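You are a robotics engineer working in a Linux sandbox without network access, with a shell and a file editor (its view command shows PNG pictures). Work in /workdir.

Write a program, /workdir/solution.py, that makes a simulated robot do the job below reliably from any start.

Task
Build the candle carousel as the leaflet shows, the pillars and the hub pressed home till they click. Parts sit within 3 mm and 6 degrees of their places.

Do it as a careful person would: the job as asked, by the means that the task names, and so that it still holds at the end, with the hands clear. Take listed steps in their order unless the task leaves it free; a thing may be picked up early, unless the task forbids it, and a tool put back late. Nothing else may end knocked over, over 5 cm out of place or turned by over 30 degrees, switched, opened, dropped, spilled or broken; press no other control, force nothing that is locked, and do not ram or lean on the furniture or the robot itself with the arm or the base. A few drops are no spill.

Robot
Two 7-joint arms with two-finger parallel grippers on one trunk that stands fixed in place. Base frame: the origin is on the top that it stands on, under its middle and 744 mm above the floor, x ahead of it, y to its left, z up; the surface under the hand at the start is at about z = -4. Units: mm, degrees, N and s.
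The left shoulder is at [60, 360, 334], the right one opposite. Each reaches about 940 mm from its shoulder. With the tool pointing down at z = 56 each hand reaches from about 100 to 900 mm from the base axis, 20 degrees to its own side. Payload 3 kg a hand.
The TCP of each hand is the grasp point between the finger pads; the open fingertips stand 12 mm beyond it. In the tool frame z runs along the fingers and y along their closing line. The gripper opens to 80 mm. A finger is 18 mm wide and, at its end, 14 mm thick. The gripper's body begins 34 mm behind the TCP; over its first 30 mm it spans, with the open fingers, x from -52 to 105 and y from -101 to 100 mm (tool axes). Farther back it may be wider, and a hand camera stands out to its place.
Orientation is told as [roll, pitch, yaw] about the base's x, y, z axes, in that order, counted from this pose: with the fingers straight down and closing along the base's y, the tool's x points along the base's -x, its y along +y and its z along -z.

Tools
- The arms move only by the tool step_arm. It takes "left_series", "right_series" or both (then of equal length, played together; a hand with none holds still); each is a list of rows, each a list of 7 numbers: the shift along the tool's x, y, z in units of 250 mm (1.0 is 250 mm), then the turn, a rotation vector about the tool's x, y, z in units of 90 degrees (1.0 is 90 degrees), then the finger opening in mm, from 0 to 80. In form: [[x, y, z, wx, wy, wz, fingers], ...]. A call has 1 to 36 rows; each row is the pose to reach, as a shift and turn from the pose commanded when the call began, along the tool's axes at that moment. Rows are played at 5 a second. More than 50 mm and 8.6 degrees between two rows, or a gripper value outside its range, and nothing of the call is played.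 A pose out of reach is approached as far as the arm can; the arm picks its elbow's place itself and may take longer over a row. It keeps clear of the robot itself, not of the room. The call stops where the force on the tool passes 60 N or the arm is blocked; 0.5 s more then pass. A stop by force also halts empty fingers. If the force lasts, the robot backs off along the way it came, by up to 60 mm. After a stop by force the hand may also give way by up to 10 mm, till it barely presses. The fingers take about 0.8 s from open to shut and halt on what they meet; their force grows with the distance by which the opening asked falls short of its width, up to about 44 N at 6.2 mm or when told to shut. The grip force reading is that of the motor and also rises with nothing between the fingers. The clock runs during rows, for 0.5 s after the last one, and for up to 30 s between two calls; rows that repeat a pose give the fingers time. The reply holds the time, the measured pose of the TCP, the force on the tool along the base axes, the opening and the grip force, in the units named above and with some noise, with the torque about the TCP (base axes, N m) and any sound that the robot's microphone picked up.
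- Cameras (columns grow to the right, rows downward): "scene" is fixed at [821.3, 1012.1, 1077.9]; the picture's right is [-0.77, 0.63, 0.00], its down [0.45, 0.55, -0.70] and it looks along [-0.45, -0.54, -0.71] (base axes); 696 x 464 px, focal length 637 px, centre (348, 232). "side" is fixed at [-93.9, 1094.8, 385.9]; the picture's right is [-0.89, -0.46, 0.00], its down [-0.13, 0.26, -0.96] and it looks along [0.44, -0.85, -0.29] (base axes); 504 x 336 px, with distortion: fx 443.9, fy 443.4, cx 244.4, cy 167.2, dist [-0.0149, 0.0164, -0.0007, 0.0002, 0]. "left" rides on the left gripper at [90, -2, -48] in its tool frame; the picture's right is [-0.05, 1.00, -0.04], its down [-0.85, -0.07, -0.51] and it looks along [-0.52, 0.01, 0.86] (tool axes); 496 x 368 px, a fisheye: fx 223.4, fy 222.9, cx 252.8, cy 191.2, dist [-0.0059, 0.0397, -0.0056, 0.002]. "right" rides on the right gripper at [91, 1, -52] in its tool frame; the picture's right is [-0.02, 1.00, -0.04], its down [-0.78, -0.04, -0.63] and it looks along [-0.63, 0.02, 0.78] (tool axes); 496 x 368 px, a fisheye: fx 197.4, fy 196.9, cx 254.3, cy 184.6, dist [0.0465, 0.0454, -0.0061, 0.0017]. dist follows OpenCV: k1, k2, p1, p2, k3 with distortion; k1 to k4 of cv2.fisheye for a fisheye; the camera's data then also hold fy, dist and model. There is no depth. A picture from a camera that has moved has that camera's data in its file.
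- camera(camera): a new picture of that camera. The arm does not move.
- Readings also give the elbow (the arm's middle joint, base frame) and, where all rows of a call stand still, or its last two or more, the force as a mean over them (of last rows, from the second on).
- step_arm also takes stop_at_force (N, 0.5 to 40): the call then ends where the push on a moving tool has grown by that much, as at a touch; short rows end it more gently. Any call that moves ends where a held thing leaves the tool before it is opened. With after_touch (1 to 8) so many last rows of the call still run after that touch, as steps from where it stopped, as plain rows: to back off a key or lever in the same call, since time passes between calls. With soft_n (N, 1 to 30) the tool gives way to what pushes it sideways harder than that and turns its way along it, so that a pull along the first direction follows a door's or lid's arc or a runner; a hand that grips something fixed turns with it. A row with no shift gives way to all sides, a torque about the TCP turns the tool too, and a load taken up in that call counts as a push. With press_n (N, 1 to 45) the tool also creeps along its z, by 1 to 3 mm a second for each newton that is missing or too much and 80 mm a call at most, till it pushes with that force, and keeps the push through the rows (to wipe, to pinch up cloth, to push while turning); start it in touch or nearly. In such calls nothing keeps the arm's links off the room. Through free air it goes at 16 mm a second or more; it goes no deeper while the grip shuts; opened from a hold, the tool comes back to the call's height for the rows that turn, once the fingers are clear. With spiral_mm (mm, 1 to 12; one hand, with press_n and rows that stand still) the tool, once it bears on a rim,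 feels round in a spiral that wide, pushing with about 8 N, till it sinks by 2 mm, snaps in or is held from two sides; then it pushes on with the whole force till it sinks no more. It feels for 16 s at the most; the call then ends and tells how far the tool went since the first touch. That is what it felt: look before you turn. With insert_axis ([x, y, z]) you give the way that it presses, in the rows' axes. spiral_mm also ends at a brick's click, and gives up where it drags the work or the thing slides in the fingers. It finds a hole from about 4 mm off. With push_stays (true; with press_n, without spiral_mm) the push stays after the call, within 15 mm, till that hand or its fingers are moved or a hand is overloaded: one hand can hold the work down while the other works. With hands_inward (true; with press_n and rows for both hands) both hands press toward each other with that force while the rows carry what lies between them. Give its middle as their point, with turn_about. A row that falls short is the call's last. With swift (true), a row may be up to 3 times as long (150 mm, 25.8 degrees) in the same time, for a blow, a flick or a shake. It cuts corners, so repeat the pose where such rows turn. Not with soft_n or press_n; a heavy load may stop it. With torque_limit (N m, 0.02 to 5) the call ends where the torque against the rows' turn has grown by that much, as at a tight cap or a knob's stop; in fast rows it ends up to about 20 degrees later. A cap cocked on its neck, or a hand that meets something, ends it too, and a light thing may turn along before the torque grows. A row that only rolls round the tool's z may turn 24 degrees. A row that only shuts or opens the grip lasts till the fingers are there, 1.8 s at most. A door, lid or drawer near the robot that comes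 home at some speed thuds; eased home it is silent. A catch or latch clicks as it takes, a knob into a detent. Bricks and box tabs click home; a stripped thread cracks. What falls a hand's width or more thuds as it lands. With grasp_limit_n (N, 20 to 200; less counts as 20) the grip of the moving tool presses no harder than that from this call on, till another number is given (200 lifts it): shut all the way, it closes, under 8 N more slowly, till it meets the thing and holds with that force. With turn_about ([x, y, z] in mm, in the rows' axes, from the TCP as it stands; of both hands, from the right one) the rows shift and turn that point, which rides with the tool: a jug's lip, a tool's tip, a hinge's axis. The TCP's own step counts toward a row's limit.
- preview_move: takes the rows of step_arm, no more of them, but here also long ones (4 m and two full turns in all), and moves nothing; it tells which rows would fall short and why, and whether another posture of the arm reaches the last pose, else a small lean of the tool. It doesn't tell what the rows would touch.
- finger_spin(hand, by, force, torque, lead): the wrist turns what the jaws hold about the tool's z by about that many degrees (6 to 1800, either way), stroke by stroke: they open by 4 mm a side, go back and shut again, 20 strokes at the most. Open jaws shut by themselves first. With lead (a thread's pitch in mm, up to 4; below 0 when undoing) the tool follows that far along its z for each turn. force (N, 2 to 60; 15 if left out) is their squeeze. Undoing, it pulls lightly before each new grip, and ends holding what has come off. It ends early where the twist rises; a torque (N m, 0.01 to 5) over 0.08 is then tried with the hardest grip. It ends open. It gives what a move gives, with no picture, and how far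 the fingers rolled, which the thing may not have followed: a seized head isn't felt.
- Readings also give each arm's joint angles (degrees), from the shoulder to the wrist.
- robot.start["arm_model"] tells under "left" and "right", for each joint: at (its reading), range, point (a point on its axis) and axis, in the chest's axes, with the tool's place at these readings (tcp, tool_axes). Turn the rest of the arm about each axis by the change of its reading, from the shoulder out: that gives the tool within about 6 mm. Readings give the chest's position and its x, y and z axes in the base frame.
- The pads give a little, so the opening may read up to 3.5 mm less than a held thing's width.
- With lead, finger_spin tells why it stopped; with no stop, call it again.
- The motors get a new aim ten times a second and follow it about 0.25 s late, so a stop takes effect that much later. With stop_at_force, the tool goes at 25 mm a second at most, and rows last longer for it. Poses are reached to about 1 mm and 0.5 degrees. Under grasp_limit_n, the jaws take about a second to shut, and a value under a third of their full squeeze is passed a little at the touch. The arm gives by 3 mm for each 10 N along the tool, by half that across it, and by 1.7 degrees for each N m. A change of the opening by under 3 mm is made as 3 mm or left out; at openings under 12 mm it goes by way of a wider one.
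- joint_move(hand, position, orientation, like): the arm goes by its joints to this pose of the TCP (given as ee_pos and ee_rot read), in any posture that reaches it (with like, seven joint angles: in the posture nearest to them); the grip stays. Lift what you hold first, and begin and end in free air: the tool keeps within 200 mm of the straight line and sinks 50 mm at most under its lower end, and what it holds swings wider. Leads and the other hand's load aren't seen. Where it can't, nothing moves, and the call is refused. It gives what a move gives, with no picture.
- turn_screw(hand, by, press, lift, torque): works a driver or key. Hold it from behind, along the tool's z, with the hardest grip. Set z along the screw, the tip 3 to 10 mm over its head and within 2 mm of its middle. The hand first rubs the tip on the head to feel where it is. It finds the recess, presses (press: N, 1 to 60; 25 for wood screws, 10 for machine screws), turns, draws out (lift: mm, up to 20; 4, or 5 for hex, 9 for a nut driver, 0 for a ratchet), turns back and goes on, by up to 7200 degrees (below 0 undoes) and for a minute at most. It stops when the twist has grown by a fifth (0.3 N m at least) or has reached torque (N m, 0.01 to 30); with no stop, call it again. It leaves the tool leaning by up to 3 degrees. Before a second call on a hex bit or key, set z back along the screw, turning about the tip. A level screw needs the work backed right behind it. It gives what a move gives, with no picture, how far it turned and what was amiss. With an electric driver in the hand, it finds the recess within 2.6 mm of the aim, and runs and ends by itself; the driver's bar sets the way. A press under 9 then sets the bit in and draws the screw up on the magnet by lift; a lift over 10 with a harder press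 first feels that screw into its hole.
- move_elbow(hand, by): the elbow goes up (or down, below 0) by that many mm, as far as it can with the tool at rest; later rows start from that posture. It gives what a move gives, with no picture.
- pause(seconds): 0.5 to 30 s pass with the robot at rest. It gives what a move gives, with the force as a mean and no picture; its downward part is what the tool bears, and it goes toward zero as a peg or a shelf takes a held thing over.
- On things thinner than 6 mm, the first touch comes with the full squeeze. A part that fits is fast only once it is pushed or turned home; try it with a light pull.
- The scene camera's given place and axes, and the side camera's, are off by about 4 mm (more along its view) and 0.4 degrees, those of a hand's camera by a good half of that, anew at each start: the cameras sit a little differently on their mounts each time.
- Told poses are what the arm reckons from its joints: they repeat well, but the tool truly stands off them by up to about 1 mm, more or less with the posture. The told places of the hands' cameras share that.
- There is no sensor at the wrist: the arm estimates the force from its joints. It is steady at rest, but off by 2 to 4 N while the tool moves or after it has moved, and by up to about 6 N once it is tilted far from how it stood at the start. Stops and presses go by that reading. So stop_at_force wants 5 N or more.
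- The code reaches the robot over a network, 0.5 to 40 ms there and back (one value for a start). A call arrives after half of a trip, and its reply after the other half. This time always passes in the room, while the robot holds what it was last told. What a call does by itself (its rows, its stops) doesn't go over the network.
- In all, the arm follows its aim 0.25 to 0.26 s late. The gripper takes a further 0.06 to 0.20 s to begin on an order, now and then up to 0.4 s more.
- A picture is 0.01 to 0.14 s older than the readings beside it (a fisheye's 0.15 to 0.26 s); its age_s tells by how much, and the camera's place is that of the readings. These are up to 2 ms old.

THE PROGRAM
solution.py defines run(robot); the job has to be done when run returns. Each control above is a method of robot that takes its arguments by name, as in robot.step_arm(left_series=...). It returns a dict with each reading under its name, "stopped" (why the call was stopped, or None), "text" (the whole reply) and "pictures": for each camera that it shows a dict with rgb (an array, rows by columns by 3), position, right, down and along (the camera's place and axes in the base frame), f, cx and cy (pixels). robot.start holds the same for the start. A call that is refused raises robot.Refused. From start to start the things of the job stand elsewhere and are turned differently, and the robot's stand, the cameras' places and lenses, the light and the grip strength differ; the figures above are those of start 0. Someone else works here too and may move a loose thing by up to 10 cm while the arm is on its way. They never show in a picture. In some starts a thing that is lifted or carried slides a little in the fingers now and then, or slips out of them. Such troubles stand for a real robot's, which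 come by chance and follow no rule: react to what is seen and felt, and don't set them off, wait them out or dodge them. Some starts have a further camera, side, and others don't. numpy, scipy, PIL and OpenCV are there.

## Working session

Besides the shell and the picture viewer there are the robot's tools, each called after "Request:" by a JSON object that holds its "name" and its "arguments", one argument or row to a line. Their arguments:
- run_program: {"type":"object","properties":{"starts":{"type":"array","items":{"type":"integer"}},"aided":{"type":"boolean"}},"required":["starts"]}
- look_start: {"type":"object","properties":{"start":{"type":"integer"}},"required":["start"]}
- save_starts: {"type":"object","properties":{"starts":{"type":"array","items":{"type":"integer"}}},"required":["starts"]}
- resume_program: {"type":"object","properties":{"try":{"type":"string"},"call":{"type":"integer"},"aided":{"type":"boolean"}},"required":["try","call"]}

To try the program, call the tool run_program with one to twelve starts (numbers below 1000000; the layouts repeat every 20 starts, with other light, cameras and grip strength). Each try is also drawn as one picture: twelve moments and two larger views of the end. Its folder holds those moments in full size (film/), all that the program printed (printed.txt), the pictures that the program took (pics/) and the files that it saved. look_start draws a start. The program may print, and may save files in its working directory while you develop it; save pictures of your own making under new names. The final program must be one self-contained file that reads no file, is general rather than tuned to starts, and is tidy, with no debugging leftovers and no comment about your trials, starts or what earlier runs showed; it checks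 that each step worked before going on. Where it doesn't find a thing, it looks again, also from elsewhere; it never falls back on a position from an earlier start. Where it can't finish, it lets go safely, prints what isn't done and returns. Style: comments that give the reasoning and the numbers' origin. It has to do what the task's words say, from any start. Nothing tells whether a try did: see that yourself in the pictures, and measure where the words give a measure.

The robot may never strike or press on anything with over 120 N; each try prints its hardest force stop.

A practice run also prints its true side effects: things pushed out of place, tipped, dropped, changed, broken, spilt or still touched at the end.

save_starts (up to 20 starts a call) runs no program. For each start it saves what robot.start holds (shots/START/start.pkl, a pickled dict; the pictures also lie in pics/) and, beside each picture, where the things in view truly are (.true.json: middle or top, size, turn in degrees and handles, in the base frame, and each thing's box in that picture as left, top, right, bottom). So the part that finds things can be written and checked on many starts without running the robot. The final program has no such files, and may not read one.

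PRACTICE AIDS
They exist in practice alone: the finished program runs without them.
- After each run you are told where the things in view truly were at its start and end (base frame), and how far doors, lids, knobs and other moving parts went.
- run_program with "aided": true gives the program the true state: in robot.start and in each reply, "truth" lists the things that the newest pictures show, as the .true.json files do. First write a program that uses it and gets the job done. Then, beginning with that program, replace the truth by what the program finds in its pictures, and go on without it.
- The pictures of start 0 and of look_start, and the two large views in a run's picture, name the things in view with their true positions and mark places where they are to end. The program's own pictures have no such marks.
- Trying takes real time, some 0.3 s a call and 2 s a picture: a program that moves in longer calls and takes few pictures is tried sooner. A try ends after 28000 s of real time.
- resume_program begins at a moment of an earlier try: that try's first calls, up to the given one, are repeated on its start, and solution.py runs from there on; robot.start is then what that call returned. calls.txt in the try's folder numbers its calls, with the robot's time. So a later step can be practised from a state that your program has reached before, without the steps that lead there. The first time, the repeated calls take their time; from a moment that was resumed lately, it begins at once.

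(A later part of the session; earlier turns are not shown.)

```bash
cd /workdir/dev && cat > /tmp/e1.py <<'EOF'
import sys; sys.path.insert(0,'/workdir/dev')
from ed import *
sub('h_','''            self.expect_free(self.call("joint_move", hand=self.name, position=T[:3, 3].tolist(),
                                       orientation=angles.tolist(), like=joints.tolist()))''','''            self.expect_arrival(self.call("joint_move", hand=self.name, position=T[:3, 3].tolist(),
                                          orientation=angles.tolist(), like=joints.tolist()), T)''')
sub('b_','''class Changed(Failed):''','''class Missing(Failed):
    """A thing was sought all over the table in vain."""


class Changed(Failed):''')
sub('j_','raise Failed(f"the {thing.kind} was not found again")','raise Missing(f"the {thing.kind} was not found again")')
sub('j_','raise Failed(f"only {len','raise Missing(f"only {len')
sub('k_','str(failure).endswith("not found again")','isinstance(failure, Missing)')
EOF
python3 /tmp/e1.py; python3 t20.py; cat lab.py | head -20
```

```text
disc 8 [-1.0, 0.85, 1.0] 840 [ 0.    0.   26.56] 10.0
crown 6 [-1.0, -0.0, 1.0] 2520 [ 0.    0.   20.08] 10.0
hub 22 [-1.0, -0.72, -0.0, 1.0] 1680 [ 0.    0.   28.82] 10.0
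vane 7 [[0.0, -0.8, 0.6], [0.0, -0.19, 0.98], [-0.11, 0.99, -0.1], [0.13, -0.5, 0.86], [-0.13, -0.99, -0.0], [0.24, 0.49, -0.84], [-1.0, -0.0, -0.0]] 2940 [ 0.    0.   22.22] 10.000000000000004
pillar 10 [-1.0, 0.0, 1.0] 1260 [ 0.    0.   17.94] 10.0
tree 11 [-1.0, 0.18, 0.19, 0.2] 840 [ 0.    0.   19.87] 10.000000000000002
candle 8 [-1.0, -0.0, 1.0] 1260 [ 0.    0.   15.78] 10.0
toadstool 16 [-1.0, -0.1, -0.09, -0.08, 1.0] 1260 [ 0.    0.   22.37] 10.000000000000002
bell 12 [-1.0, 0.21, 0.24, 1.0] 1260 [ 0.    0.   20.62] 9.999999999999998
spindle 6 [0.02] 420 [ 0.    0.   14.32] 10.0
import pickle,glob,sys,time
src=''.join(open(f).read() for f in sorted(glob.glob('/workdir/src/*.py')))
open('/tmp/lab_src.py','w').write(src)
exec(compile(src,'/tmp/lab_src.py','exec'))
np.set_printoptions(suppress=True,precision=2,linewidth=200)
def loadrun(path,gains=True):
    log=pickle.load(open(path,'rb')); cams={}; V={}
    for tag,p,T,w in log:
        key=p['f'],p['cx']; Th=p.get('holder',T); wh=p.get('hw',w); T=p.get('tool',T); w=p.get('w',w)
        if key not in cams:
            cams[key]=Camera(p,T); cams[key].gains=white_balance(p['rgb'])
        V[tag]=View(cams[key],p,w); V[tag].truth=p.get('truth'); V[tag].raw=p['rgb']; V[tag].holder=Th; V[tag].hw=wh; V[tag].tag=tag
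    return V
def truth(v,n): return [t for t in v.truth if t['name']==n]
def tpose(t): return upright((*t['centre'][:2],t['foot_top_z'][0]),t['yaw'])
def overlay(v,items,size=480,pad=8,edges=True):
    "items: (line, T)"
    items=[(l,T) for l,T in items if len(l.points)]
    if not items: return np.zeros((size,size,3),np.uint8)
    P=np.vstack([v.pixels(apply(T,l.points)) for l,T in items]); c=(P.min(0)+P.max(0))/2; r=(P.max(0)-P.min(0)).max()/2+pad; k=size/2/r
```

```bash
cd /workdir/dev && sed -i 's/    return G,b/    for o,d in [(b,dict(arm=b.arms[0],source=None,unclicked=[])),(b.world,dict(surveyed=True))]+[(t,dict(lost=False,staged=False,doubts=0)) for t in b.world.things]:\n        for k,v in d.items(): o.__dict__.setdefault(k,v)\n    b.seats={(k if len(k)==2 else (k[0],k[3])):v for k,v in b.seats.items()}\n    return G,b/' snapl.py && for a in "019_start4 550" "019_start8 545" "019_start0 178" "019_start0 250"; do echo $a; python3 t17.py $a q 2>&1 | tail -4; done
```

```text
019_start4 550
plan 14.654321210341962 [('right', array([ 259., -359.,   33.]), array([  8.,  -3.,   6., 168., -20.,  46., -10.]), 32), ('right', array([306., -30., 237.]), array([ 56.,  -0.,   0., 125.,  -6.,  86., -10.]), 32)]
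cpu 0.9711000190000001
019_start8 545
plan 14.482983279580766 [('right', array([ 241., -283.,   32.]), array([ 17.,  -2.,  -5., 167.,  17.,  46.,   9.]), 32), ('right', array([395., -54., 249.]), array([ 45.,   6.,   0., 116.,  -6.,  90., -10.]), 32)]
cpu 1.0326793319999998
019_start0 178
plan 10.28887956354412 [('left', array([304., 544.,  39.]), array([-36.,  -3.,  -4., 166.,  47.,  27.,  37.]), 20), ('left', array([384., 207.,  86.]), array([ 25.,  -4.,  -1., 162.,  47.,  27.,  55.]), 20)]
cpu 9.714928452
019_start0 250
plan 8.588783329539513 [('left', array([226., 485.,  49.]), array([-30.,  -6.,   3., 167., -14.,  48., -10.]), 30), ('left', array([427., 168.,  79.]), array([ 21.,  14.,  -0., 137.,  25.,  54.,  23.]), 30)]
cpu 8.434899064
```

```bash
cd /workdir/dev && cat > /tmp/e2.py <<'EOF'
import sys; sys.path.insert(0,'/workdir/dev')
from ed import *
span('d_','''        mesh, found = ConvexHull(self.skin), []''','''    def creases''','''        points, found = self.skin - self.skin.mean(0), []
        planes = ConvexHull(points).equations
        around = np.array([turn(polar(tip, angle)) @ UP for tip in (4, 15) for angle in range(0, 360, 30)])
        for plane in planes[np.argsort(-planes[:, 3])]:
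            down, height = plane[:3], -plane[3]
            # It rests where no small turn would lower its middle.
            lowest = (points @ turn_onto(UP, down + 1e-6) @ around.T).max(0).min()
            if lowest > height - 0.2 and all(down @ other < 0.94 for other in found):
                found.append(down)
        return found

''')
span('g_','''        rests = shape.rests if kind''','''    def is_fallen''','''        rests = shape.rests
        if kind not in ("vane", "crown"):  # the others look the same however far they have rolled
            rests = {round(3 * down[2]): down for down in rests}.values()
        for down, (slope, ground) in product(rests, ((0, 3), (0, 14), (0, RACK_TOP), (-1, 3), (1, 3), (-2, 3), (2, 3))):
            axes = turn_onto(down + 1e-6, -UP)
            length = axes[:, 0 if kind == "vane" else 2]
            axes = turn(unit(np.cross(length + 1e-3, UP)) * slope * min(550 / shape.radius, 15)) @ axes
            T = pose((*-(axes @ shape.middle)[:2], self.table + ground - (shape.skin @ axes[2]).min()), axes)
            poses += [upright((0, 0, 0), yaw) @ T for yaw in range(0, 360, 6)]
        return poses

''')
sub('k_','''        elif seen.count > 100 or not (thing.seat or thing.kind == "base"):  # a held part may hide all of it
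''','''        elif seen.count > 100 or not (thing.seat or thing.kind == "base"):  # a held part may hide all of it
            thing.lost = thing.parent is None
''')
sub('k_','''        if thing.kind in CLICKING and not arm.heard & CLICKS:
            self.unclicked.append(thing)
''','''        if thing.kind in CLICKING and not arm.heard & CLICKS:
            self.flaws.append(f"a {thing.kind} was pressed with {HARDEST_PRESS} N, but no click was heard")
''')
span('k_','''        self.check(thing, [arm.look()])''','''    def press''','''        self.check(thing, [arm.look()])
        if thing.kind in ("spindle", "disc", *SPOTS) and seat.depth:
            self.sight(spindle, [arm.look()])

    def sits_right(self, thing, views):
        """Whether the views show a mounted part within the task's 3 mm and 6 degrees, and that sighting."""
        self.sight(thing.parent, views)
        seen = self.world.sight_mounted(thing, views)
        off = inverse(thing.seat.pose) @ seen.pose
        return seen.agreement > 0.45 and norm(off[:3, 3]) < 3 and lean_of(off) < 6, seen

    def check(self, thing, views):
        """A part that isn't in its seat, not even from other sides, is to be taken up again."""
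        if self.sits_right(thing, views)[0]:
            return
        right, seen = self.sits_right(thing, views + self.arm.look_around(thing.middle, 170))
        if right or not thing.seat.depth and seen.agreement > 0.45:
            return
        if thing.kind in CLICKING or (thing.kind in THREADED and seen.agreement > 0.45):
            self.flaws.append(f"a {thing.kind} does not show right in its place")  # pulling at it would lift the rest
        elif seen.agreement > 0.45:
            owner = thing.seat.owner
            thing.pose, thing.seat = seen.pose, Seat(thing.kind, owner, inverse(owner.pose) @ seen.pose, 0, 360)
            raise Failed("it sits askew")
        else:
            thing.attach(None)
            thing.lost = True
            raise Failed("it has not stayed in its place")

''')
sub('k_','''        self.check(thing, [arm.look()])
        if thing.kind in ("spindle", "disc", *SPOTS) and seat.depth:
            self.sight(spindle, [arm.look()])
''','''        views = [arm.look()]
        self.check(thing, views)
        if thing.kind in ("spindle", "disc", *SPOTS) and seat.depth:  # its lean follows the load
            self.sight(spindle, views)
''')
sub('k_','''        most = 50 if thing.kind in TIGHT else 14  # no fit needs more than 42 N''','''        most = HARDEST_PRESS if thing.kind in TIGHT else 14''')
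sub('k_','''CLICKS = {''','''HARDEST_PRESS = 50  # N; no fit needs more than 42, and the reading may be off by 6
CLICKS = {''')
sub('k_','self.seats, self.unclicked = {}, []','self.seats, self.flaws = {}, []')
span('k_','''

def run(robot):''',None,'''
    def let_go(self):
        """Opens the hand only once its part bears on something: its old place, or else whatever is below."""
        try:
            self.put_back()
        except Failed:
            if self.arm.held:
                drop = self.arm.held.skin[:, 2].min() - self.world.table
                self.arm.feel(shifted(self.arm.pose, -UP * drop))
                self.arm.held.attach(None)
                self.arm.grip(self.arm.width + 16)

    def finish(self):
        """Leaves the hands empty and clear, and tells what isn't done."""
        for step in ([self.let_go] if self.arm.held else []) + [self.arm.park, self.arm.other.park]:
            try:
                step()
            except Failed as failure:
                self.flaws.append(str(failure))
        done = [key for key, seat in self.seats.items() if any(thing.seat is seat for thing in self.world.things)]
        left = [kind for step in STEPS for kind, _, _, angle, _, _ in step if (kind, angle) not in done]
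        if left:
            self.flaws.append("not mounted: " + ", ".join(left))
        print("Not done: " + "; ".join(self.flaws) if self.flaws else "The carousel is built.")


def run(robot):
    builder = Builder(robot)
    try:
        builder.lookout.survey()
        builder.build()
    except Failed as failure:
        builder.flaws.append(str(failure))
    builder.finish()
''')
span('/workdir/dev/hooks.py','''@wrapm(Builder,'check')''','''@wrapm(Builder,'sight_held')''','''@wrapm(Builder,'sits_right')
def _(old,s,thing,views,*a,**k):
    ok,S=old(s,thing,views,*a,**k); keep(thing.kind,S)
    D('  check' if ok else '!! check',thing.kind,f'agr {S.agreement:.2f} n {S.count}','in seat '+P(inverse(thing.seat.pose)@S.pose),TR(thing)); return ok,S
''')
sub('/workdir/dev/hooks.py','source=None,unclicked=[]','source=None,flaws=[]')
sub('/workdir/dev/hooks.py','dict(lost=False,staged=False)','dict(lost=False,staged=False,doubts=0)')
sub('/workdir/dev/snapl.py','unclicked=[]','flaws=[]')
EOF
python3 /tmp/e2.py; python3 t20.py; python3 - <<'EOF'
import pickle
print(sorted(pickle.load(open('/workdir/runs/019_start5/snaps.pkl','rb'))))
EOF
grep -n 'PICK\|PLACE' /workdir/runs/019_start5/printed.txt | tail -4
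```

```text
disc 10 [-1.0, 0.85, 1.0] 840 [ 0.    0.   26.56] 10.0
crown 2 [-1.0, 1.0] 840 [ 0.    0.   20.08] 10.0
hub 23 [-1.0, -0.72, 0.0, 1.0] 1680 [ 0.    0.   28.82] 10.0
vane 11 [[0.0, -0.8, 0.6], [0.0, -0.19, 0.98], [-0.11, 0.99, -0.1], [0.13, -0.5, 0.86], [-0.13, -0.99, -0.0], [0.24, 0.49, -0.84], [0.13, 0.77, -0.63], [-0.12, 0.86, 0.5], [0.17, 0.0, -0.99], [-0.0, -0.74, -0.67], [-1.0, -0.0, -0.0]] 4620 [ 0.    0.   22.22] 10.000000000000004
pillar 8 [0.0] 420 [ 0.    0.   17.94] 10.0
tree 11 [-1.0, 0.18, 0.19, 0.2] 840 [ 0.    0.   19.87] 10.0
candle 7 [-1.0, -0.0] 840 [ 0.    0.   15.78] 10.0
toadstool 16 [-1.0, -0.1, -0.09, -0.08, 1.0] 1260 [-0.    0.   22.37] 10.000000000000002
bell 15 [-1.0, 0.21, 0.22, 0.24] 840 [-0.    0.   20.68] 10.000000000000002
spindle 6 [0.02] 420 [ 0.    0.   14.32] 10.0
[63, 78, 95, 113, 132, 148, 184, 201, 221, 229, 244, 264, 281, 298, 314, 331, 351, 367]
131:[314 429s] PLACE candle left [ 370. -110.   69.] yaw -55 tilt 20 cost 1.7 q [ 56.  31.   0. 107.   1.  62.   1.] cpu 73
139:[331 446s] PLACE candle left [413.  14.  70.] yaw 66 tilt 20 cost 1.5 q [ 44.  14.  -1. 139.  45.  28.  69.] cpu 74
147:[351 466s] PICK candle left [390. 249.  54.] yaw -108 tilt 20 cost 0.6 q [ 19.  -1.   3. 161. -45.  29. -46.] cpu 75
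152:[367 484s] PLACE candle left [284. -11.  69.] yaw -175 tilt 20 cost 1.2 q [ 57.   7.   1. 150. -55.  22. -66.] cpu 75
```

```bash
cd /workdir && python3 dev/build.py resume=019_start5:367 stop=pillar
```

```text
2015 lines
```

Request:
{"name": "resume_program", "arguments": {
  "try": "019_start5",
  "call": 367,
  "aided": true
}}

```text
start 5: the program ran to its end; ended at 556 s after 72 calls; force stops 0; side effects: the hand isn't clear of cc spindle; picture: runs/020_start5/film.png
truly, at the start (base frame, mm): carousel base middle [355.0, -36.0, 16.0], turned -109.0 degrees; spindle middle [470.0, 148.0, 101.0], turned -96.0 degrees; carousel disc middle [282.0, 203.0, 15.0], turned 4.0 degrees; fir tree middle [327.0, 305.0, 28.0], turned 1.0 degrees; toadstool middle [251.0, 288.0, 22.0], turned -153.0 degrees; wooden bell middle [244.0, 371.0, 23.0], turned -140.0 degrees; three-armed crown middle [403.0, -296.0, 20.0], turned -96.0 degrees; vane middle [199.0, -390.0, 23.0], turned -103.0 degrees; vane middle [245.0, -401.0, 23.0], turned -103.0 degrees; vane middle [291.0, -411.0, 23.0], turned -103.0 degrees; vane middle [337.0, -422.0, 23.0], turned -103.0 degrees; vane middle [383.0, -433.0, 23.0], turned -103.0 degrees; vane middle [428.0, -444.0, 23.0], turned -103.0 degrees; small red candle middle [395.0, 294.0, 34.0], turned 71.0 degrees; small red candle middle [390.0, 249.0, 34.0], turned 83.0 degrees; small red candle middle [374.0, 177.0, 34.0], turned 5.0 degrees
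truly, at the end (base frame, mm): carousel base middle [356.0, -36.0, 16.0], turned -109.0 degrees; spindle middle [358.0, -34.0, 117.0], turned -126.0 degrees; carousel disc middle [357.0, -35.0, 60.0], turned 131.0 degrees; fir tree middle [382.0, -13.0, 77.0], turned 124.0 degrees; toadstool middle [326.0, -24.0, 72.0], turned -47.0 degrees; wooden bell middle [363.0, -67.0, 73.0], turned 154.0 degrees; three-armed crown middle [403.0, -296.0, 20.0], turned -96.0 degrees; vane middle [199.0, -390.0, 23.0], turned -103.0 degrees; vane middle [245.0, -401.0, 23.0], turned -103.0 degrees; vane middle [291.0, -411.0, 23.0], turned -103.0 degrees; vane middle [337.0, -422.0, 23.0], turned -103.0 degrees; vane middle [383.0, -433.0, 23.0], turned -103.0 degrees; vane middle [428.0, -444.0, 23.0], turned -103.0 degrees; small red candle middle [285.0, -11.0, 50.0], turned -76.0 degrees; small red candle middle [370.0, -111.0, 50.0], turned 73.0 degrees; small red candle middle [413.0, 13.0, 50.0], turned 117.0 degrees
```

```bash
cd /workdir && dev/pr.sh 020_start5 . 40
```

```text
[367 0s] PLACE candle left [284. -11. 69.] yaw -175 tilt 20 cost 1.2 q [ 57. 7. 1. 150. -55. 22. -66.] cpu 1
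[372 492s] held candle agr 0.92 n 43 tcp [-3.4 0.1 15.8] rot [-0.1 -1.8 -1.2] foot [-5. 0.6 15.2] w 11.5 | true mid-mine [-1.7 -0.3 -2.7] foot 38.0 tilt 1 yaw 14.0
[372 492s] sight base agr 0.95 n 427 d [-0.2 0.2 -0. ] rot [ 0. -0. 0.] | true mid-mine [-0.4 -0.5 -8.3] foot -5.0 tilt 0 yaw -109.0
[372 492s] !! candle: a close look calls for another plan
[372 492s] PLACE candle left [ 369. -112. 85.] yaw -116 tilt 22 cost 0.4 q [ 61. 26. 0. 114. -22. 55. -40.] cpu 1
[377 497s] held candle agr 0.92 n 44 tcp [ 0. -0. 0.4] rot [0. 0.4 0. ] foot [ 0.5 -0. 0.6] w 11.5 | true mid-mine [-0.4 -2.2 -4.2] foot 52.0 tilt 1 yaw 73.0
[377 497s] sight base agr 0.95 n 386 d [0. 0.2 0. ] rot [0. 0. 0.1] | true mid-mine [-0.5 -0.6 -8.3] foot -5.0 tilt 0 yaw -109.0
[383 502s] held candle agr 0.91 n 44 tcp [-0.2 0. 0.2] rot [ 0. -0. 0.1] foot [-0.2 -0. 0.2] w 11.5 | true mid-mine [-0.2 -1.4 -4.1] foot 35.0 tilt 1 yaw 72.0
[383 502s] sight base agr 0.96 n 787 d [-0. -0.1 0. ] rot [ 0. -0. -0.] | true mid-mine [-0.4 -0.5 -8.3] foot -5.0 tilt 0 yaw -109.0
[388 507s] >> step_arm stopped in row 8 (left hand): the force on the tool changed by as much as was asked; the commanded pose now lies on the row's line, as far along as the tool got []
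[389 508s] >> step_arm stopped in row 2 (left hand): the force on the tool changed by as much as was asked; the commanded pose now lies on the row's line, as far along as the tool got []
[389 508s] feel miss [0. 0. 3.7] dF [-0.2 -0.3 -0.1]
[398 515s] press [(0.0, 1), (0.2, 8), (0.2, 15), (0.2, 22), (0.1, 28), (0.0, 33), (0.0, 40), (0.0, 46), (-0.1, 51), (-0.2, 2)] [ 0.3 -0.8 -0.2] [0.8 2.8 1.6]
[402 518s] sight base agr 0.96 n 379 d [-0.2 -0.2 0. ] rot [ 0. 0. -0.] | true mid-mine [ 0.8 -0.3 -8.3] foot -5.0 tilt 0 yaw -109.0
[402 518s] check candle agr 0.90 n 28 in seat [ 0.4 -0.5 0. ] lean 1.4 yaw 72.0 | true mid-mine [-0.3 -1.1 -1.3] foot 15.0 tilt 2 yaw 73.0
[402 518s] PICK candle left [394. 294. 53.] yaw -24 tilt 15 cost 1.4 q [ 11. 0. 1. 157. -5. 37. -8.] cpu 2
[408 526s] sight candle agr 0.89 n 29 d [ 0.4 0.1 -0.2] rot [ 0. -0. -0.] | true mid-mine [ 0.4 -0.2 -0.1] foot -1.0 tilt 0 yaw 71.0
[410 529s] feel miss [ 0.6 0.3 -0.2] dF [-0.8 -0.6 0. ]
[412 530s] sight candle agr 0.93 n 79 d [0.1 0. 0.4] rot [-0.1 0.1 0. ] | true mid-mine [ 0.3 -0.3 -0.5] foot -1.0 tilt 0 yaw 71.0
[418 536s] width 13.0 exp 13.2
[418 536s] PLACE candle left [284. -10. 70.] yaw -175 tilt 15 cost 1.3 q [ 56. 7. 2. 151. -41. 20. -79.] cpu 2
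[423 543s] held candle agr 0.94 n 59 tcp [-0.3 -0.4 0.1] rot [ 0. -0.5 0.4] foot [-0.7 -0.5 0. ] w 13.0 | true mid-mine [ 0.8 -0.7 -1. ] foot 55.0 tilt 0 yaw -78.0
[423 543s] sight base agr 0.95 n 432 d [0.4 0. 0. ] rot [ 0. -0. -0.1] | true mid-mine [ 0.4 -0.3 -8.3] foot -5.0 tilt 0 yaw -109.0
[429 547s] held candle agr 0.89 n 59 tcp [-0.1 -0. 0.2] rot [0. 0.5 0.1] foot [ 0.4 -0.1 0.3] w 13.0 | true mid-mine [ 0.4 -0.2 -0.5] foot 38.0 tilt 0 yaw -77.0
[429 547s] sight base agr 0.96 n 893 d [-0. -0.1 -0. ] rot [ 0. -0. -0.] | true mid-mine [ 0.4 -0.3 -8.3] foot -5.0 tilt 0 yaw -109.0
[431 550s] feel miss [ 0.2 -0.4 0.6] dF [0. 1.4 3.3]
[435 553s] press [(0.0, 4), (-0.1, 11), (-0.1, 20), (-0.1, 28), (-0.1, 5)] [ 0. 0. -0.1] [-0.2 -0.1 5.3]
[439 556s] sight base agr 0.94 n 427 d [-0.3 -0.1 -0. ] rot [ 0. -0. -0.] | true mid-mine [ 0.7 -0.1 -8.3] foot -5.0 tilt 0 yaw -109.0
[439 556s] check candle agr 0.85 n 35 in seat [-0.3 -0.1 -0.3] lean 0.5 yaw 48.0 | true mid-mine [ 1. -0.1 -1.2] foot 15.0 tilt 0 yaw -76.0
[439 556s] STOPPED
```

```bash
cd /workdir && python3 dev/build.py
```

```text
2015 lines
```

Request:
{"name": "run_program", "arguments": {
  "starts": [0,1,3,4,5,6,7,8,9,10],
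  "aided": true
}}

```text
start 0: the program ran to its end; ended at 1017 s after 921 calls; force stops 0; side effects: none; picture: runs/021_start0/film.png
truly, at the start (base frame, mm): carousel base middle [362.0, 183.0, 17.0], turned -105.0 degrees; spindle middle [481.0, 424.0, 100.0], turned -81.0 degrees; carousel disc middle [292.0, 418.0, 16.0], turned -76.0 degrees; fir tree middle [227.0, 486.0, 29.0], turned -48.0 degrees; toadstool middle [205.0, 582.0, 23.0], turned 109.0 degrees; wooden bell middle [306.0, 544.0, 24.0], turned 148.0 degrees; three-armed crown middle [416.0, -66.0, 19.0], turned 76.0 degrees; vane middle [229.0, -225.0, 23.0], turned -95.0 degrees; vane middle [275.0, -229.0, 23.0], turned -95.0 degrees; vane middle [321.0, -234.0, 23.0], turned -95.0 degrees; vane middle [367.0, -238.0, 23.0], turned -95.0 degrees; vane middle [413.0, -242.0, 23.0], turned -95.0 degrees; vane middle [459.0, -247.0, 23.0], turned -95.0 degrees; small red candle middle [352.0, 531.0, 34.0], turned -41.0 degrees; small red candle middle [351.0, 491.0, 34.0], turned -1.0 degrees; small red candle middle [362.0, 449.0, 34.0], turned 20.0 degrees
truly, at the end (base frame, mm): carousel base middle [362.0, 185.0, 17.0], turned -105.0 degrees; spindle middle [363.0, 184.0, 116.0], turned -115.0 degrees; carousel disc middle [362.0, 185.0, 60.0], turned -103.0 degrees; fir tree middle [331.0, 192.0, 79.0], turned 172.0 degrees; toadstool middle [372.0, 154.0, 72.0], turned -54.0 degrees; wooden bell middle [384.0, 209.0, 73.0], turned 112.0 degrees; three-armed crown middle [358.0, 201.0, 181.0], turned 105.0 degrees; vane middle [349.0, 126.0, 237.0], turned -104.0 degrees; vane middle [407.0, 143.0, 237.0], turned -44.0 degrees; vane middle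 [377.0, 242.0, 237.0], turned 76.0 degrees; vane middle [320.0, 225.0, 237.0], turned 136.0 degrees; vane middle [421.0, 201.0, 237.0], turned 16.0 degrees; vane middle [306.0, 167.0, 237.0], turned -164.0 degrees; small red candle middle [382.0, 113.0, 50.0], turned 138.0 degrees; small red candle middle [290.0, 204.0, 50.0], turned -39.0 degrees; small red candle middle [415.0, 237.0, 50.0], turned 67.0 degrees

start 1: the program ran to its end; ended at 699 s after 588 calls; force stops 1, the hardest at 65 N; side effects: none; picture: runs/021_start1/film.png
truly, at the start (base frame, mm): carousel base middle [349.0, 31.0, 19.0], turned -66.0 degrees; spindle middle [457.0, 291.0, 104.0], turned -97.0 degrees; carousel disc middle [264.0, 338.0, 18.0], turned 39.0 degrees; fir tree middle [228.0, 449.0, 31.0], turned 107.0 degrees; toadstool middle [274.0, 480.0, 24.0], turned 171.0 degrees; wooden bell middle [250.0, 515.0, 25.0], turned -97.0 degrees; three-armed crown middle [386.0, -227.0, 23.0], turned -99.0 degrees; vane middle [189.0, -323.0, 25.0], turned -99.0 degrees; vane middle [236.0, -330.0, 25.0], turned -99.0 degrees; vane middle [283.0, -337.0, 25.0], turned -99.0 degrees; vane middle [330.0, -344.0, 25.0], turned -99.0 degrees; vane middle [377.0, -351.0, 25.0], turned -99.0 degrees; vane middle [424.0, -359.0, 25.0], turned -99.0 degrees; small red candle middle [380.0, 440.0, 36.0], turned -97.0 degrees; small red candle middle [349.0, 406.0, 36.0], turned -52.0 degrees; small red candle middle [357.0, 325.0, 36.0], turned 5.0 degrees
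truly, at the end (base frame, mm): carousel base middle [481.0, 395.0, 40.0], turned -45.0 degrees; spindle middle [477.0, 376.0, 140.0], turned -113.0 degrees; carousel disc middle [479.0, 386.0, 83.0], turned -174.0 degrees; fir tree middle [474.0, 415.0, 108.0], turned 179.0 degrees; toadstool middle [451.0, 364.0, 90.0], turned -9.0 degrees; wooden bell middle [508.0, 370.0, 95.0], turned 162.0 degrees; three-armed crown middle [386.0, -227.0, 23.0], turned -99.0 degrees; vane middle [189.0, -323.0, 25.0], turned -99.0 degrees; vane middle [236.0, -330.0, 25.0], turned -99.0 degrees; vane middle [283.0, -337.0, 25.0], turned -99.0 degrees; vane middle [330.0, -344.0, 25.0], turned -99.0 degrees; vane middle [377.0, -351.0, 25.0], turned -99.0 degrees; vane middle [424.0, -359.0, 25.0], turned -99.0 degrees; small red candle middle [424.0, 337.0, 63.0], turned -27.0 degrees; small red candle middle [459.0, 462.0, 84.0], turned 29.0 degrees; small red candle middle [552.0, 369.0, 74.0], turned -24.0 degrees

start 3: the program ran to its end; ended at 1010 s after 920 calls; force stops 0; side effects: none; picture: runs/021_start3/film.png
truly, at the start (base frame, mm): carousel base middle [327.0, 5.0, 16.0], turned -105.0 degrees; spindle middle [485.0, 197.0, 99.0], turned -85.0 degrees; carousel disc middle [288.0, 190.0, 15.0], turned 21.0 degrees; fir tree middle [264.0, 276.0, 28.0], turned 85.0 degrees; toadstool middle [217.0, 386.0, 21.0], turned 19.0 degrees; wooden bell middle [308.0, 334.0, 22.0], turned -125.0 degrees; three-armed crown middle [436.0, -254.0, 20.0], turned -15.0 degrees; vane middle [261.0, -456.0, 22.0], turned -81.0 degrees; vane middle [307.0, -449.0, 22.0], turned -81.0 degrees; vane middle [353.0, -442.0, 22.0], turned -81.0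 degrees; vane middle [399.0, -435.0, 22.0], turned -81.0 degrees; vane middle [445.0, -428.0, 22.0], turned -81.0 degrees; vane middle [491.0, -421.0, 22.0], turned -81.0 degrees; small red candle middle [381.0, 325.0, 33.0], turned -85.0 degrees; small red candle middle [385.0, 280.0, 33.0], turned 59.0 degrees; small red candle middle [389.0, 236.0, 33.0], turned 96.0 degrees
truly, at the end (base frame, mm): carousel base middle [331.0, 4.0, 16.0], turned -103.0 degrees; spindle middle [331.0, 4.0, 115.0], turned -112.0 degrees; carousel disc middle [331.0, 4.0, 59.0], turned 137.0 degrees; fir tree middle [354.0, 28.0, 77.0], turned 161.0 degrees; toadstool middle [299.0, 11.0, 71.0], turned -102.0 degrees; wooden bell middle [341.0, -27.0, 72.0], turned -125.0 degrees; three-armed crown middle [326.0, 20.0, 182.0], turned 107.0 degrees; vane middle [317.0, -54.0, 238.0], turned -104.0 degrees; vane middle [289.0, 46.0, 238.0], turned 136.0 degrees; vane middle [274.0, -12.0, 238.0], turned -164.0 degrees; vane middle [375.0, -38.0, 238.0], turned -44.0 degrees; vane middle [390.0, 20.0, 237.0], turned 16.0 degrees; vane middle [347.0, 63.0, 237.0], turned 76.0 degrees; small red candle middle [353.0, -68.0, 49.0], turned -4.0 degrees; small red candle middle [258.0, 20.0, 49.0], turned 0.0 degrees; small red candle middle [382.0, 59.0, 49.0], turned -121.0 degrees

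start 4: the program ran to its end; ended at 894 s after 821 calls; force stops 0; side effects: none; picture: runs/021_start4/film.png
truly, at the start (base frame, mm): carousel base middle [349.0, -104.0, 18.0], turned -54.0 degrees; spindle middle [510.0, 120.0, 102.0], turned -94.0 degrees; carousel disc middle [329.0, 153.0, 18.0], turned -173.0 degrees; fir tree middle [362.0, 276.0, 31.0], turned 59.0 degrees; toadstool middle [314.0, 224.0, 24.0], turned -159.0 degrees; wooden bell middle [303.0, 300.0, 25.0], turned 143.0 degrees; three-armed crown middle [437.0, -325.0, 19.0], turned 143.0 degrees; vane middle [219.0, -476.0, 25.0], turned -105.0 degrees; vane middle [264.0, -488.0, 25.0], turned -105.0 degrees; vane middle [309.0, -500.0, 25.0], turned -105.0 degrees; vane middle [354.0, -512.0, 25.0], turned -105.0 degrees; vane middle [399.0, -524.0, 25.0], turned -105.0 degrees; vane middle [444.0, -537.0, 25.0], turned -105.0 degrees; small red candle middle [448.0, 241.0, 36.0], turned 105.0 degrees; small red candle middle [425.0, 215.0, 36.0], turned 123.0 degrees; small red candle middle [437.0, 147.0, 36.0], turned 17.0 degrees
truly, at the end (base frame, mm): carousel base middle [349.0, -104.0, 18.0], turned -54.0 degrees; spindle middle [349.0, -104.0, 118.0], turned -126.0 degrees; carousel disc middle [349.0, -104.0, 61.0], turned 65.0 degrees; fir tree middle [378.0, -118.0, 80.0], turned 77.0 degrees; toadstool middle [346.0, -72.0, 73.0], turned -58.0 degrees; wooden bell middle [322.0, -123.0, 75.0], turned -68.0 degrees; three-armed crown middle [334.0, -97.0, 184.0], turned 156.0 degrees; vane middle [219.0, -476.0, 25.0], turned -105.0 degrees; vane middle [385.0, -152.0, 240.0], turned -54.0 degrees; vane middle [315.0, -54.0, 240.0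], turned 126.0 degrees; vane middle [375.0, -48.0, 240.0], turned 66.0 degrees; vane middle [290.0, -109.0, 240.0], turned -174.0 degrees; vane middle [410.0, -97.0, 240.0], turned 6.0 degrees; small red candle middle [418.0, -134.0, 52.0], turned -169.0 degrees; small red candle middle [341.0, -30.0, 52.0], turned -45.0 degrees; small red candle middle [289.0, -149.0, 52.0], turned -103.0 degrees

start 5: the program ran to its end; ended at 956 s after 831 calls; force stops 0; side effects: none; picture: runs/021_start5/film.png
truly, at the start (base frame, mm): carousel base middle [355.0, -36.0, 16.0], turned -109.0 degrees; spindle middle [470.0, 148.0, 101.0], turned -96.0 degrees; carousel disc middle [282.0, 203.0, 15.0], turned 4.0 degrees; fir tree middle [327.0, 305.0, 28.0], turned 1.0 degrees; toadstool middle [251.0, 288.0, 22.0], turned -153.0 degrees; wooden bell middle [244.0, 371.0, 23.0], turned -140.0 degrees; three-armed crown middle [403.0, -296.0, 20.0], turned -96.0 degrees; vane middle [199.0, -390.0, 23.0], turned -103.0 degrees; vane middle [245.0, -401.0, 23.0], turned -103.0 degrees; vane middle [291.0, -411.0, 23.0], turned -103.0 degrees; vane middle [337.0, -422.0, 23.0], turned -103.0 degrees; vane middle [383.0, -433.0, 23.0], turned -103.0 degrees; vane middle [428.0, -444.0, 23.0], turned -103.0 degrees; small red candle middle [395.0, 294.0, 34.0], turned 71.0 degrees; small red candle middle [390.0, 249.0, 34.0], turned 83.0 degrees; small red candle middle [374.0, 177.0, 34.0], turned 5.0 degrees
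truly, at the end (base frame, mm): carousel base middle [356.0, -36.0, 16.0], turned -109.0 degrees; spindle middle [355.0, -36.0, 117.0], turned -126.0 degrees; carousel disc middle [356.0, -36.0, 60.0], turned 133.0 degrees; fir tree middle [380.0, -14.0, 79.0], turned 127.0 degrees; toadstool middle [324.0, -26.0, 72.0], turned 3.0 degrees; wooden bell middle [363.0, -68.0, 73.0], turned -152.0 degrees; three-armed crown middle [372.0, -42.0, 184.0], turned -19.0 degrees; vane middle [197.0, -390.0, 22.0], turned -103.0 degrees; vane middle [243.0, -401.0, 22.0], turned -103.0 degrees; vane middle [315.0, 9.0, 241.0], turned 131.0 degrees; vane middle [335.0, -94.0, 240.0], turned -109.0 degrees; vane middle [415.0, -25.0, 241.0], turned 11.0 degrees; vane middle [295.0, -48.0, 240.0], turned -169.0 degrees; small red candle middle [370.0, -110.0, 50.0], turned 44.0 degrees; small red candle middle [284.0, -11.0, 50.0], turned -18.0 degrees; small red candle middle [413.0, 13.0, 50.0], turned -147.0 degrees

start 6: the program ran to its end; ended at 115 s after 84 calls; force stops 0; side effects: none; picture: runs/021_start6/film.png
truly, at the start (base frame, mm): carousel base middle [302.0, 40.0, 18.0], turned -74.0 degrees; spindle middle [466.0, 223.0, 104.0], turned -90.0 degrees; carousel disc middle [261.0, 242.0, 17.0], turned 22.0 degrees; fir tree middle [307.0, 369.0, 31.0], turned -127.0 degrees; toadstool middle [247.0, 323.0, 24.0], turned -1.0 degrees; wooden bell middle [223.0, 421.0, 25.0], turned 6.0 degrees; three-armed crown middle [354.0, -256.0, 22.0], turned -67.0 degrees; vane middle [248.0, -459.0, 25.0], turned -69.0 degrees; vane middle [293.0, -441.0, 25.0], turned -69.0 degrees; vane middle [338.0, -424.0, 25.0], turned -69.0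 degrees; vane middle [382.0, -406.0, 25.0], turned -69.0 degrees; vane middle [427.0, -389.0, 24.0], turned -69.0 degrees; vane middle [472.0, -371.0, 24.0], turned -69.0 degrees; small red candle middle [346.0, 367.0, 36.0], turned -148.0 degrees; small red candle middle [372.0, 314.0, 36.0], turned -140.0 degrees; small red candle middle [372.0, 268.0, 36.0], turned 19.0 degrees
truly, at the end (base frame, mm): carousel base middle [302.0, 40.0, 18.0], turned -74.0 degrees; spindle middle [466.0, 223.0, 104.0], turned -90.0 degrees; carousel disc middle [261.0, 242.0, 17.0], turned 22.0 degrees; fir tree middle [307.0, 369.0, 31.0], turned -127.0 degrees; toadstool middle [247.0, 323.0, 24.0], turned -1.0 degrees; wooden bell middle [223.0, 421.0, 25.0], turned 6.0 degrees; three-armed crown middle [354.0, -256.0, 22.0], turned -67.0 degrees; vane middle [248.0, -459.0, 25.0], turned -69.0 degrees; vane middle [293.0, -441.0, 25.0], turned -69.0 degrees; vane middle [338.0, -424.0, 25.0], turned -69.0 degrees; vane middle [382.0, -406.0, 25.0], turned -69.0 degrees; vane middle [427.0, -389.0, 24.0], turned -69.0 degrees; vane middle [472.0, -371.0, 24.0], turned -69.0 degrees; small red candle middle [346.0, 367.0, 36.0], turned -148.0 degrees; small red candle middle [372.0, 314.0, 36.0], turned -140.0 degrees; small red candle middle [372.0, 268.0, 36.0], turned 19.0 degrees

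start 7: the program ran to its end; ended at 415 s after 317 calls; force stops 0; side effects: none; picture: runs/021_start7/film.png
truly, at the start (base frame, mm): carousel base middle [397.0, -70.0, 21.0], turned -80.0 degrees; spindle middle [419.0, 125.0, 105.0], turned -101.0 degrees; carousel disc middle [225.0, 180.0, 20.0], turned -114.0 degrees; fir tree middle [287.0, 284.0, 33.0], turned 80.0 degrees; toadstool middle [203.0, 252.0, 26.0], turned -99.0 degrees; wooden bell middle [236.0, 333.0, 27.0], turned 6.0 degrees; three-armed crown middle [398.0, -365.0, 25.0], turned 114.0 degrees; vane middle [224.0, -525.0, 27.0], turned -97.0 degrees; vane middle [271.0, -531.0, 27.0], turned -97.0 degrees; vane middle [318.0, -537.0, 27.0], turned -97.0 degrees; vane middle [364.0, -542.0, 27.0], turned -97.0 degrees; vane middle [411.0, -548.0, 27.0], turned -97.0 degrees; vane middle [458.0, -554.0, 27.0], turned -97.0 degrees; small red candle middle [353.0, 275.0, 38.0], turned 106.0 degrees; small red candle middle [345.0, 230.0, 38.0], turned -170.0 degrees; small red candle middle [336.0, 186.0, 38.0], turned 95.0 degrees
truly, at the end (base frame, mm): carousel base middle [396.0, -70.0, 21.0], turned -80.0 degrees; spindle middle [395.0, -73.0, 121.0], turned -119.0 degrees; carousel disc middle [396.0, -71.0, 64.0], turned 158.0 degrees; fir tree middle [302.0, 338.0, 13.0], turned -155.0 degrees; toadstool middle [362.0, -76.0, 76.0], turned 74.0 degrees; wooden bell middle [416.0, -98.0, 76.0], turned 1.0 degrees; three-armed crown middle [398.0, -365.0, 25.0], turned 114.0 degrees; vane middle [224.0, -525.0, 27.0], turned -97.0 degrees; vane middle [271.0, -531.0, 27.0], turned -97.0 degrees; vane middle [318.0, -537.0, 27.0], turned -97.0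 degrees; vane middle [364.0, -542.0, 27.0], turned -97.0 degrees; vane middle [411.0, -548.0, 27.0], turned -97.0 degrees; vane middle [458.0, -554.0, 27.0], turned -97.0 degrees; small red candle middle [354.0, 277.0, 38.0], turned 106.0 degrees; small red candle middle [345.0, 233.0, 38.0], turned -170.0 degrees; small red candle middle [337.0, 188.0, 38.0], turned 95.0 degrees

start 8: the program ran to its end; ended at 971 s after 862 calls; force stops 0; side effects: none; picture: runs/021_start8/film.png
truly, at the start (base frame, mm): carousel base middle [394.0, -54.0, 16.0], turned -122.0 degrees; spindle middle [473.0, 208.0, 105.0], turned -91.0 degrees; carousel disc middle [278.0, 226.0, 15.0], turned -3.0 degrees; fir tree middle [278.0, 390.0, 29.0], turned -32.0 degrees; toadstool middle [248.0, 428.0, 22.0], turned -21.0 degrees; wooden bell middle [220.0, 338.0, 23.0], turned -2.0 degrees; three-armed crown middle [423.0, -290.0, 20.0], turned 86.0 degrees; vane middle [227.0, -424.0, 23.0], turned -92.0 degrees; vane middle [276.0, -426.0, 23.0], turned -92.0 degrees; vane middle [326.0, -428.0, 23.0], turned -92.0 degrees; vane middle [375.0, -430.0, 23.0], turned -92.0 degrees; vane middle [424.0, -433.0, 23.0], turned -92.0 degrees; vane middle [474.0, -435.0, 23.0], turned -92.0 degrees; small red candle middle [361.0, 364.0, 35.0], turned 73.0 degrees; small red candle middle [362.0, 306.0, 35.0], turned -15.0 degrees; small red candle middle [383.0, 260.0, 35.0], turned 161.0 degrees
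truly, at the end (base frame, mm): carousel base middle [436.0, -2.0, 16.0], turned -121.0 degrees; spindle middle [437.0, -3.0, 122.0], turned -117.0 degrees; carousel disc middle [437.0, -2.0, 62.0], turned -121.0 degrees; fir tree middle [407.0, 15.0, 82.0], turned 178.0 degrees; toadstool middle [436.0, -37.0, 75.0], turned 116.0 degrees; wooden bell middle [466.0, 14.0, 76.0], turned 26.0 degrees; three-armed crown middle [421.0, -11.0, 192.0], turned -151.0 degrees; vane middle [227.0, -421.0, 23.0], turned -93.0 degrees; vane middle [468.0, -59.0, 251.0], turned -61.0 degrees; vane middle [374.0, -1.0, 252.0], turned 179.0 degrees; vane middle [501.0, -5.0, 251.0], turned -1.0 degrees; vane middle [404.0, -58.0, 252.0], turned -121.0 degrees; vane middle [471.0, 51.0, 251.0], turned 59.0 degrees; small red candle middle [368.0, 38.0, 52.0], turned -75.0 degrees; small red candle middle [434.0, -82.0, 52.0], turned -105.0 degrees; small red candle middle [505.0, 36.0, 52.0], turned 176.0 degrees

start 9: the program ran to its end; ended at 1046 s after 922 calls; force stops 0; side effects: none; picture: runs/021_start9/film.png
truly, at the start (base frame, mm): carousel base middle [339.0, -43.0, 13.0], turned -60.0 degrees; spindle middle [474.0, 172.0, 95.0], turned -91.0 degrees; carousel disc middle [284.0, 208.0, 12.0], turned -82.0 degrees; fir tree middle [271.0, 367.0, 25.0], turned -176.0 degrees; toadstool middle [321.0, 306.0, 18.0], turned -83.0 degrees; wooden bell middle [256.0, 294.0, 19.0], turned -165.0 degrees; three-armed crown middle [420.0, -312.0, 18.0], turned -16.0 degrees; vane middle [262.0, -435.0, 19.0], turned -97.0 degrees; vane middle [308.0, -440.0, 19.0], turned -97.0 degrees; vane middle [354.0, -446.0, 19.0], turned -97.0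 degrees; vane middle [400.0, -451.0, 19.0], turned -97.0 degrees; vane middle [446.0, -457.0, 19.0], turned -97.0 degrees; vane middle [492.0, -463.0, 19.0], turned -97.0 degrees; small red candle middle [386.0, 309.0, 30.0], turned 173.0 degrees; small red candle middle [385.0, 265.0, 30.0], turned 119.0 degrees; small red candle middle [404.0, 217.0, 30.0], turned -32.0 degrees
truly, at the end (base frame, mm): carousel base middle [339.0, -44.0, 13.0], turned -60.0 degrees; spindle middle [338.0, -45.0, 111.0], turned -128.0 degrees; carousel disc middle [339.0, -44.0, 55.0], turned 178.0 degrees; fir tree middle [340.0, -12.0, 74.0], turned -127.0 degrees; toadstool middle [310.0, -59.0, 67.0], turned -139.0 degrees; wooden bell middle [366.0, -62.0, 68.0], turned 156.0 degrees; three-armed crown middle [324.0, -36.0, 177.0], turned 150.0 degrees; vane middle [263.0, -424.0, 19.0], turned -98.0 degrees; vane middle [308.0, -97.0, 232.0], turned -121.0 degrees; vane middle [368.0, -98.0, 232.0], turned -61.0 degrees; vane middle [309.0, 7.0, 233.0], turned 119.0 degrees; vane middle [279.0, -45.0, 232.0], turned 179.0 degrees; vane middle [398.0, -46.0, 232.0], turned -1.0 degrees; small red candle middle [403.0, -81.0, 46.0], turned -61.0 degrees; small red candle middle [275.0, -81.0, 46.0], turned 51.0 degrees; small red candle middle [339.0, 30.0, 46.0], turned 119.0 degrees

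start 10: the program ran to its end; ended at 1046 s after 935 calls; force stops 0; side effects: cc tray right tipped; cc tray right is still touched; cc tray right was pushed out of place; picture: runs/021_start10/film.png
truly, at the start (base frame, mm): carousel base middle [304.0, 3.0, 22.0], turned -102.0 degrees; spindle middle [503.0, 184.0, 105.0], turned -91.0 degrees; carousel disc middle [291.0, 208.0, 21.0], turned -113.0 degrees; fir tree middle [261.0, 391.0, 34.0], turned -72.0 degrees; toadstool middle [252.0, 279.0, 27.0], turned -51.0 degrees; wooden bell middle [308.0, 352.0, 28.0], turned 100.0 degrees; three-armed crown middle [369.0, -236.0, 25.0], turned 66.0 degrees; vane middle [222.0, -424.0, 28.0], turned -82.0 degrees; vane middle [269.0, -418.0, 28.0], turned -82.0 degrees; vane middle [315.0, -411.0, 28.0], turned -82.0 degrees; vane middle [361.0, -405.0, 28.0], turned -82.0 degrees; vane middle [408.0, -399.0, 28.0], turned -82.0 degrees; vane middle [454.0, -393.0, 28.0], turned -82.0 degrees; small red candle middle [412.0, 322.0, 39.0], turned -91.0 degrees; small red candle middle [412.0, 277.0, 39.0], turned -1.0 degrees; small red candle middle [401.0, 207.0, 39.0], turned 121.0 degrees
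truly, at the end (base frame, mm): carousel base middle [304.0, 4.0, 22.0], turned -101.0 degrees; spindle middle [305.0, 4.0, 121.0], turned 146.0 degrees; carousel disc middle [304.0, 4.0, 65.0], turned 150.0 degrees; fir tree middle [321.0, 32.0, 83.0], turned 50.0 degrees; toadstool middle [272.0, 3.0, 77.0], turned -143.0 degrees; wooden bell middle [321.0, -25.0, 78.0], turned 68.0 degrees; three-armed crown middle [294.0, -9.0, 188.0], turned -131.0 degrees; vane middle [221.0, -198.0, 166.0], turned 12.0 degrees; vane middle [212.0, -152.0, 165.0], turned 13.0 degrees; vane middle [286.0, 61.0, 244.0], turned 109.0 degrees; vane middle [326.0, -54.0, 244.0], turned -71.0 degrees; vane middle [5.0, 128.0, 12.0], turned 88.0 degrees; vane middle [366.0, -8.0, 244.0], turned -11.0 degrees; small red candle middle [354.0, 60.0, 55.0], turned 103.0 degrees; small red candle middle [231.0, 18.0, 55.0], turned -60.0 degrees; small red candle middle [328.0, -68.0, 55.0], turned 87.0 degrees
```

```bash
cd /workdir && dev/sum.sh 021 9 170
```

```text
== 021_start0
[724 789s] !! vane: it stopped 16.9 mm above its place
[921 1017s] !! The carousel is built.
[921 1017s] RETURNED
== 021_start1
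[107 150s] !! disc: the fingers shut to 0.0 mm
[110 155s] !! the disc is not where it was
[117 163s] !! disc: something was moved
[465 540s] !! pillar: the left arm stopped: stopped in row 4 (left hand): the held thing left the tool; the commanded pose is now the measured one
[478 553s] !! pillar: the left arm stopped: stopped in row 2 (left hand): the force on the tool passed its limit at 65 N (the readings are from after the stop); the comma
[483 557s] !! the base is not where it was
[578 677s] !! pillar: the base was not found again
[588 699s] !! Not done: the base was not found again; not mounted: pillar, pillar, crown, hub, vane, vane, vane, vane, vane, vane
[588 699s] RETURNED
== 021_start3
[670 738s] !! vane: it stopped 17.7 mm above its place
[920 1010s] !! The carousel is built.
[920 1010s] RETURNED
== 021_start4
[820 886s] !! vane: no hand can take it to its place
[821 894s] !! Not done: no hand can take it to its place; not mounted: vane
[821 894s] RETURNED
== 021_start5
[469 561s] !! pillar: a close look calls for another plan
[603 697s] >> step_arm stopped in row 4 (right hand): the held thing left the tool; the commanded pose is now the measured one ['heard: thud']
[604 699s] !! hub: the hub left the fingers
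[829 947s] !! vane: no hand can take it to its place
[831 956s] !! Not done: no hand can take it to its place; not mounted: vane, vane
[831 956s] RETURNED
== 021_start6
[84 115s] !! Not done: only 0 of 1 were found: leaflet; not mounted: spindle, disc, toadstool, bell, tree, candle, candle, candle, pillar, pillar, pillar, crown, hub, van
[84 115s] RETURNED
== 021_start7
[297 391s] !! tree: the tree left the fingers
[299 394s] !! tree: the right arm stopped: out of reach
[317 415s] !! Not done: the right arm stopped: out of reach; the right arm stopped: out of reach; not mounted: tree, candle, candle, candle, pillar, pillar, pillar, crown
[317 415s] RETURNED
== 021_start8
[61 89s] !! the base is not where it was
[818 919s] !! vane: the fingers touched something on their way down
[860 964s] !! vane: no hand can take it to its place
[862 971s] !! Not done: no hand can take it to its place; not mounted: vane
[862 971s] RETURNED
== 021_start9
[889 1003s] !! vane: no hand can take it to its place
[922 1046s] !! Not done: no hand can take it to its place; not mounted: vane
[922 1046s] RETURNED
== 021_start10
[826 908s] >> joint_move None ['heard: thud']
[837 916s] !! vane: the base does not show where it should be
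[839 921s] !! vane: the vane left the fingers
[933 1036s] !! vane: the base was not found again
[935 1046s] !! Not done: the base was not found again; not mounted: vane, vane
[935 1046s] RETURNED
```

```bash
cd /workdir; dev/pr.sh 021_start1 '^.4[2-9][0-9] .*PICK pillar' 32; cat dev/calls.py
```

```text
[449 524s] PICK pillar left [470. 441. 145.] yaw 36 tilt 0 cost 0.2 q [-11. -10. 0. 151. -0. 40. 25.] cpu 59
[454 529s] sight pillar agr 0.92 n 82 d [ 0.5 -0.6 -0.4] rot [ 0. -0. -0.] 
[456 532s] feel miss [ 0.1 -0.6 -0.6] dF [ 0.6 -0.5 0.3]
[458 533s] sight pillar agr 0.95 n 232 d [-0.2 -0.3 0.5] rot [-0. -0. 0.] 
[464 538s] >> step_arm stopped in row 4 (left hand): the held thing left the tool; the commanded pose is now the measured one []
[465 540s] !! pillar: the left arm stopped: stopped in row 4 (left hand): the held thing left the tool; the commanded pose is now the measured one
[465 540s] PLACE pillar left [413. 61. 161.] yaw -24 tilt 0 cost 0.1 q [ 40. -3. 0. 143. -0. 40. 17.] cpu 59
[470 546s] held pillar agr 0.47 n 130 tcp [ 4. -0.3 3.2] rot [ 0.6 -6.5 0.6] foot [-12. -1.9 2.3] w 4.3 
[470 546s] sight base agr 0.90 n 460 d [-0.4 -1. -0. ] rot [0. 0. 0.4] | true mid-mine [ 1.3 -0.5 -7.2] foot -3.0 tilt 0 yaw -66.0
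[471 547s] >> step_arm None ['heard: snap']
[476 550s] held pillar agr 0.46 n 111 tcp [6.5 0.2 3.4] rot [-0.1 -8.2 0.4] foot [-13.8 0.2 0.2] w 4.3 
[476 550s] sight base agr 0.83 n 907 d [ 0.1 0. -0. ] rot [ 0. 0. -0.] | true mid-mine [ 1.2 -0.5 -6.2] foot -4.0 tilt 1 yaw -66.0
[477 551s] >> step_arm stopped in row 2 (left hand): the force on the tool passed its limit at 65 N (the readings are from after the stop); the commanded pose is now the measured one []
[478 553s] !! pillar: the left arm stopped: stopped in row 2 (left hand): the force on the tool passed its limit at 65 N (the readings are from after the stop); the commanded pose is now the measured one
[478 553s] PLACE pillar left [424. 61. 165.] yaw 1 tilt 15 cost 0.4 q [ 37. 4. -0. 132. 10. 57. 32.] cpu 60
[483 557s] !! the base is not where it was
[490 567s] search base {} [] 1.5s
[496 576s] search base {} [] 2.2s
[522 606s] search base {} [] 3.2s
[550 641s] search base {} [] 3.7s
[578 677s] search base {} [] 4.2s
[578 677s] !! pillar: the base was not found again
[582 688s] >> step_arm stopped in row 2 (left hand): the force on the tool changed by as much as was asked; the commanded pose now lies on the row's line, as far along as the tool got []
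[583 689s] >> step_arm stopped in row 2 (left hand): the force on the tool changed by as much as was asked; the commanded pose now lies on the row's line, as far along as the tool got []
[583 689s] feel miss [ 2.5 1.2 87.3] dF [ -1.7 -3.8 -30. ]
[588 699s] !! Not done: the base was not found again; not mounted: pillar, pillar, crown, hub, vane, vane, vane, vane, vane, vane
[588 699s] RETURNED
"calls.py run hand from to : readings by call number"
import pickle,sys,re
r,h,a,b=sys.argv[1:5]
L=pickle.load(open(f'/workdir/runs/{r}/log.pkl','rb'))
m=re.search(r'^RESUME=\((\d+)',open(f'/workdir/runs/{r}/solution.py').read(),re.M); n0=int(m[1]) if m else 0
for i,(n,k,o) in enumerate(L):
    if int(a)<=i+n0<=int(b):
        if isinstance(o,str): print(i+n0,n,o[:200]); continue
        if h+'_ee_pos' not in o: continue
        ex=[l[:160] for l in o['text'].split('\n') if not l.startswith(('clock','left_','right_','chest','left joints','right joints'))]
        row=(k or {}).get(h+'_series')
        print(i+n0,n[:5],*o[h+'_ee_pos'],'F',*o[h+'_wrist_force'],'w',o[h+'_gripper_width'],'q',*[round(x) for x in o[h+'_joint angles']],[round(x*250,1) for x in row[-1][:3]] if row else '',*ex)
```

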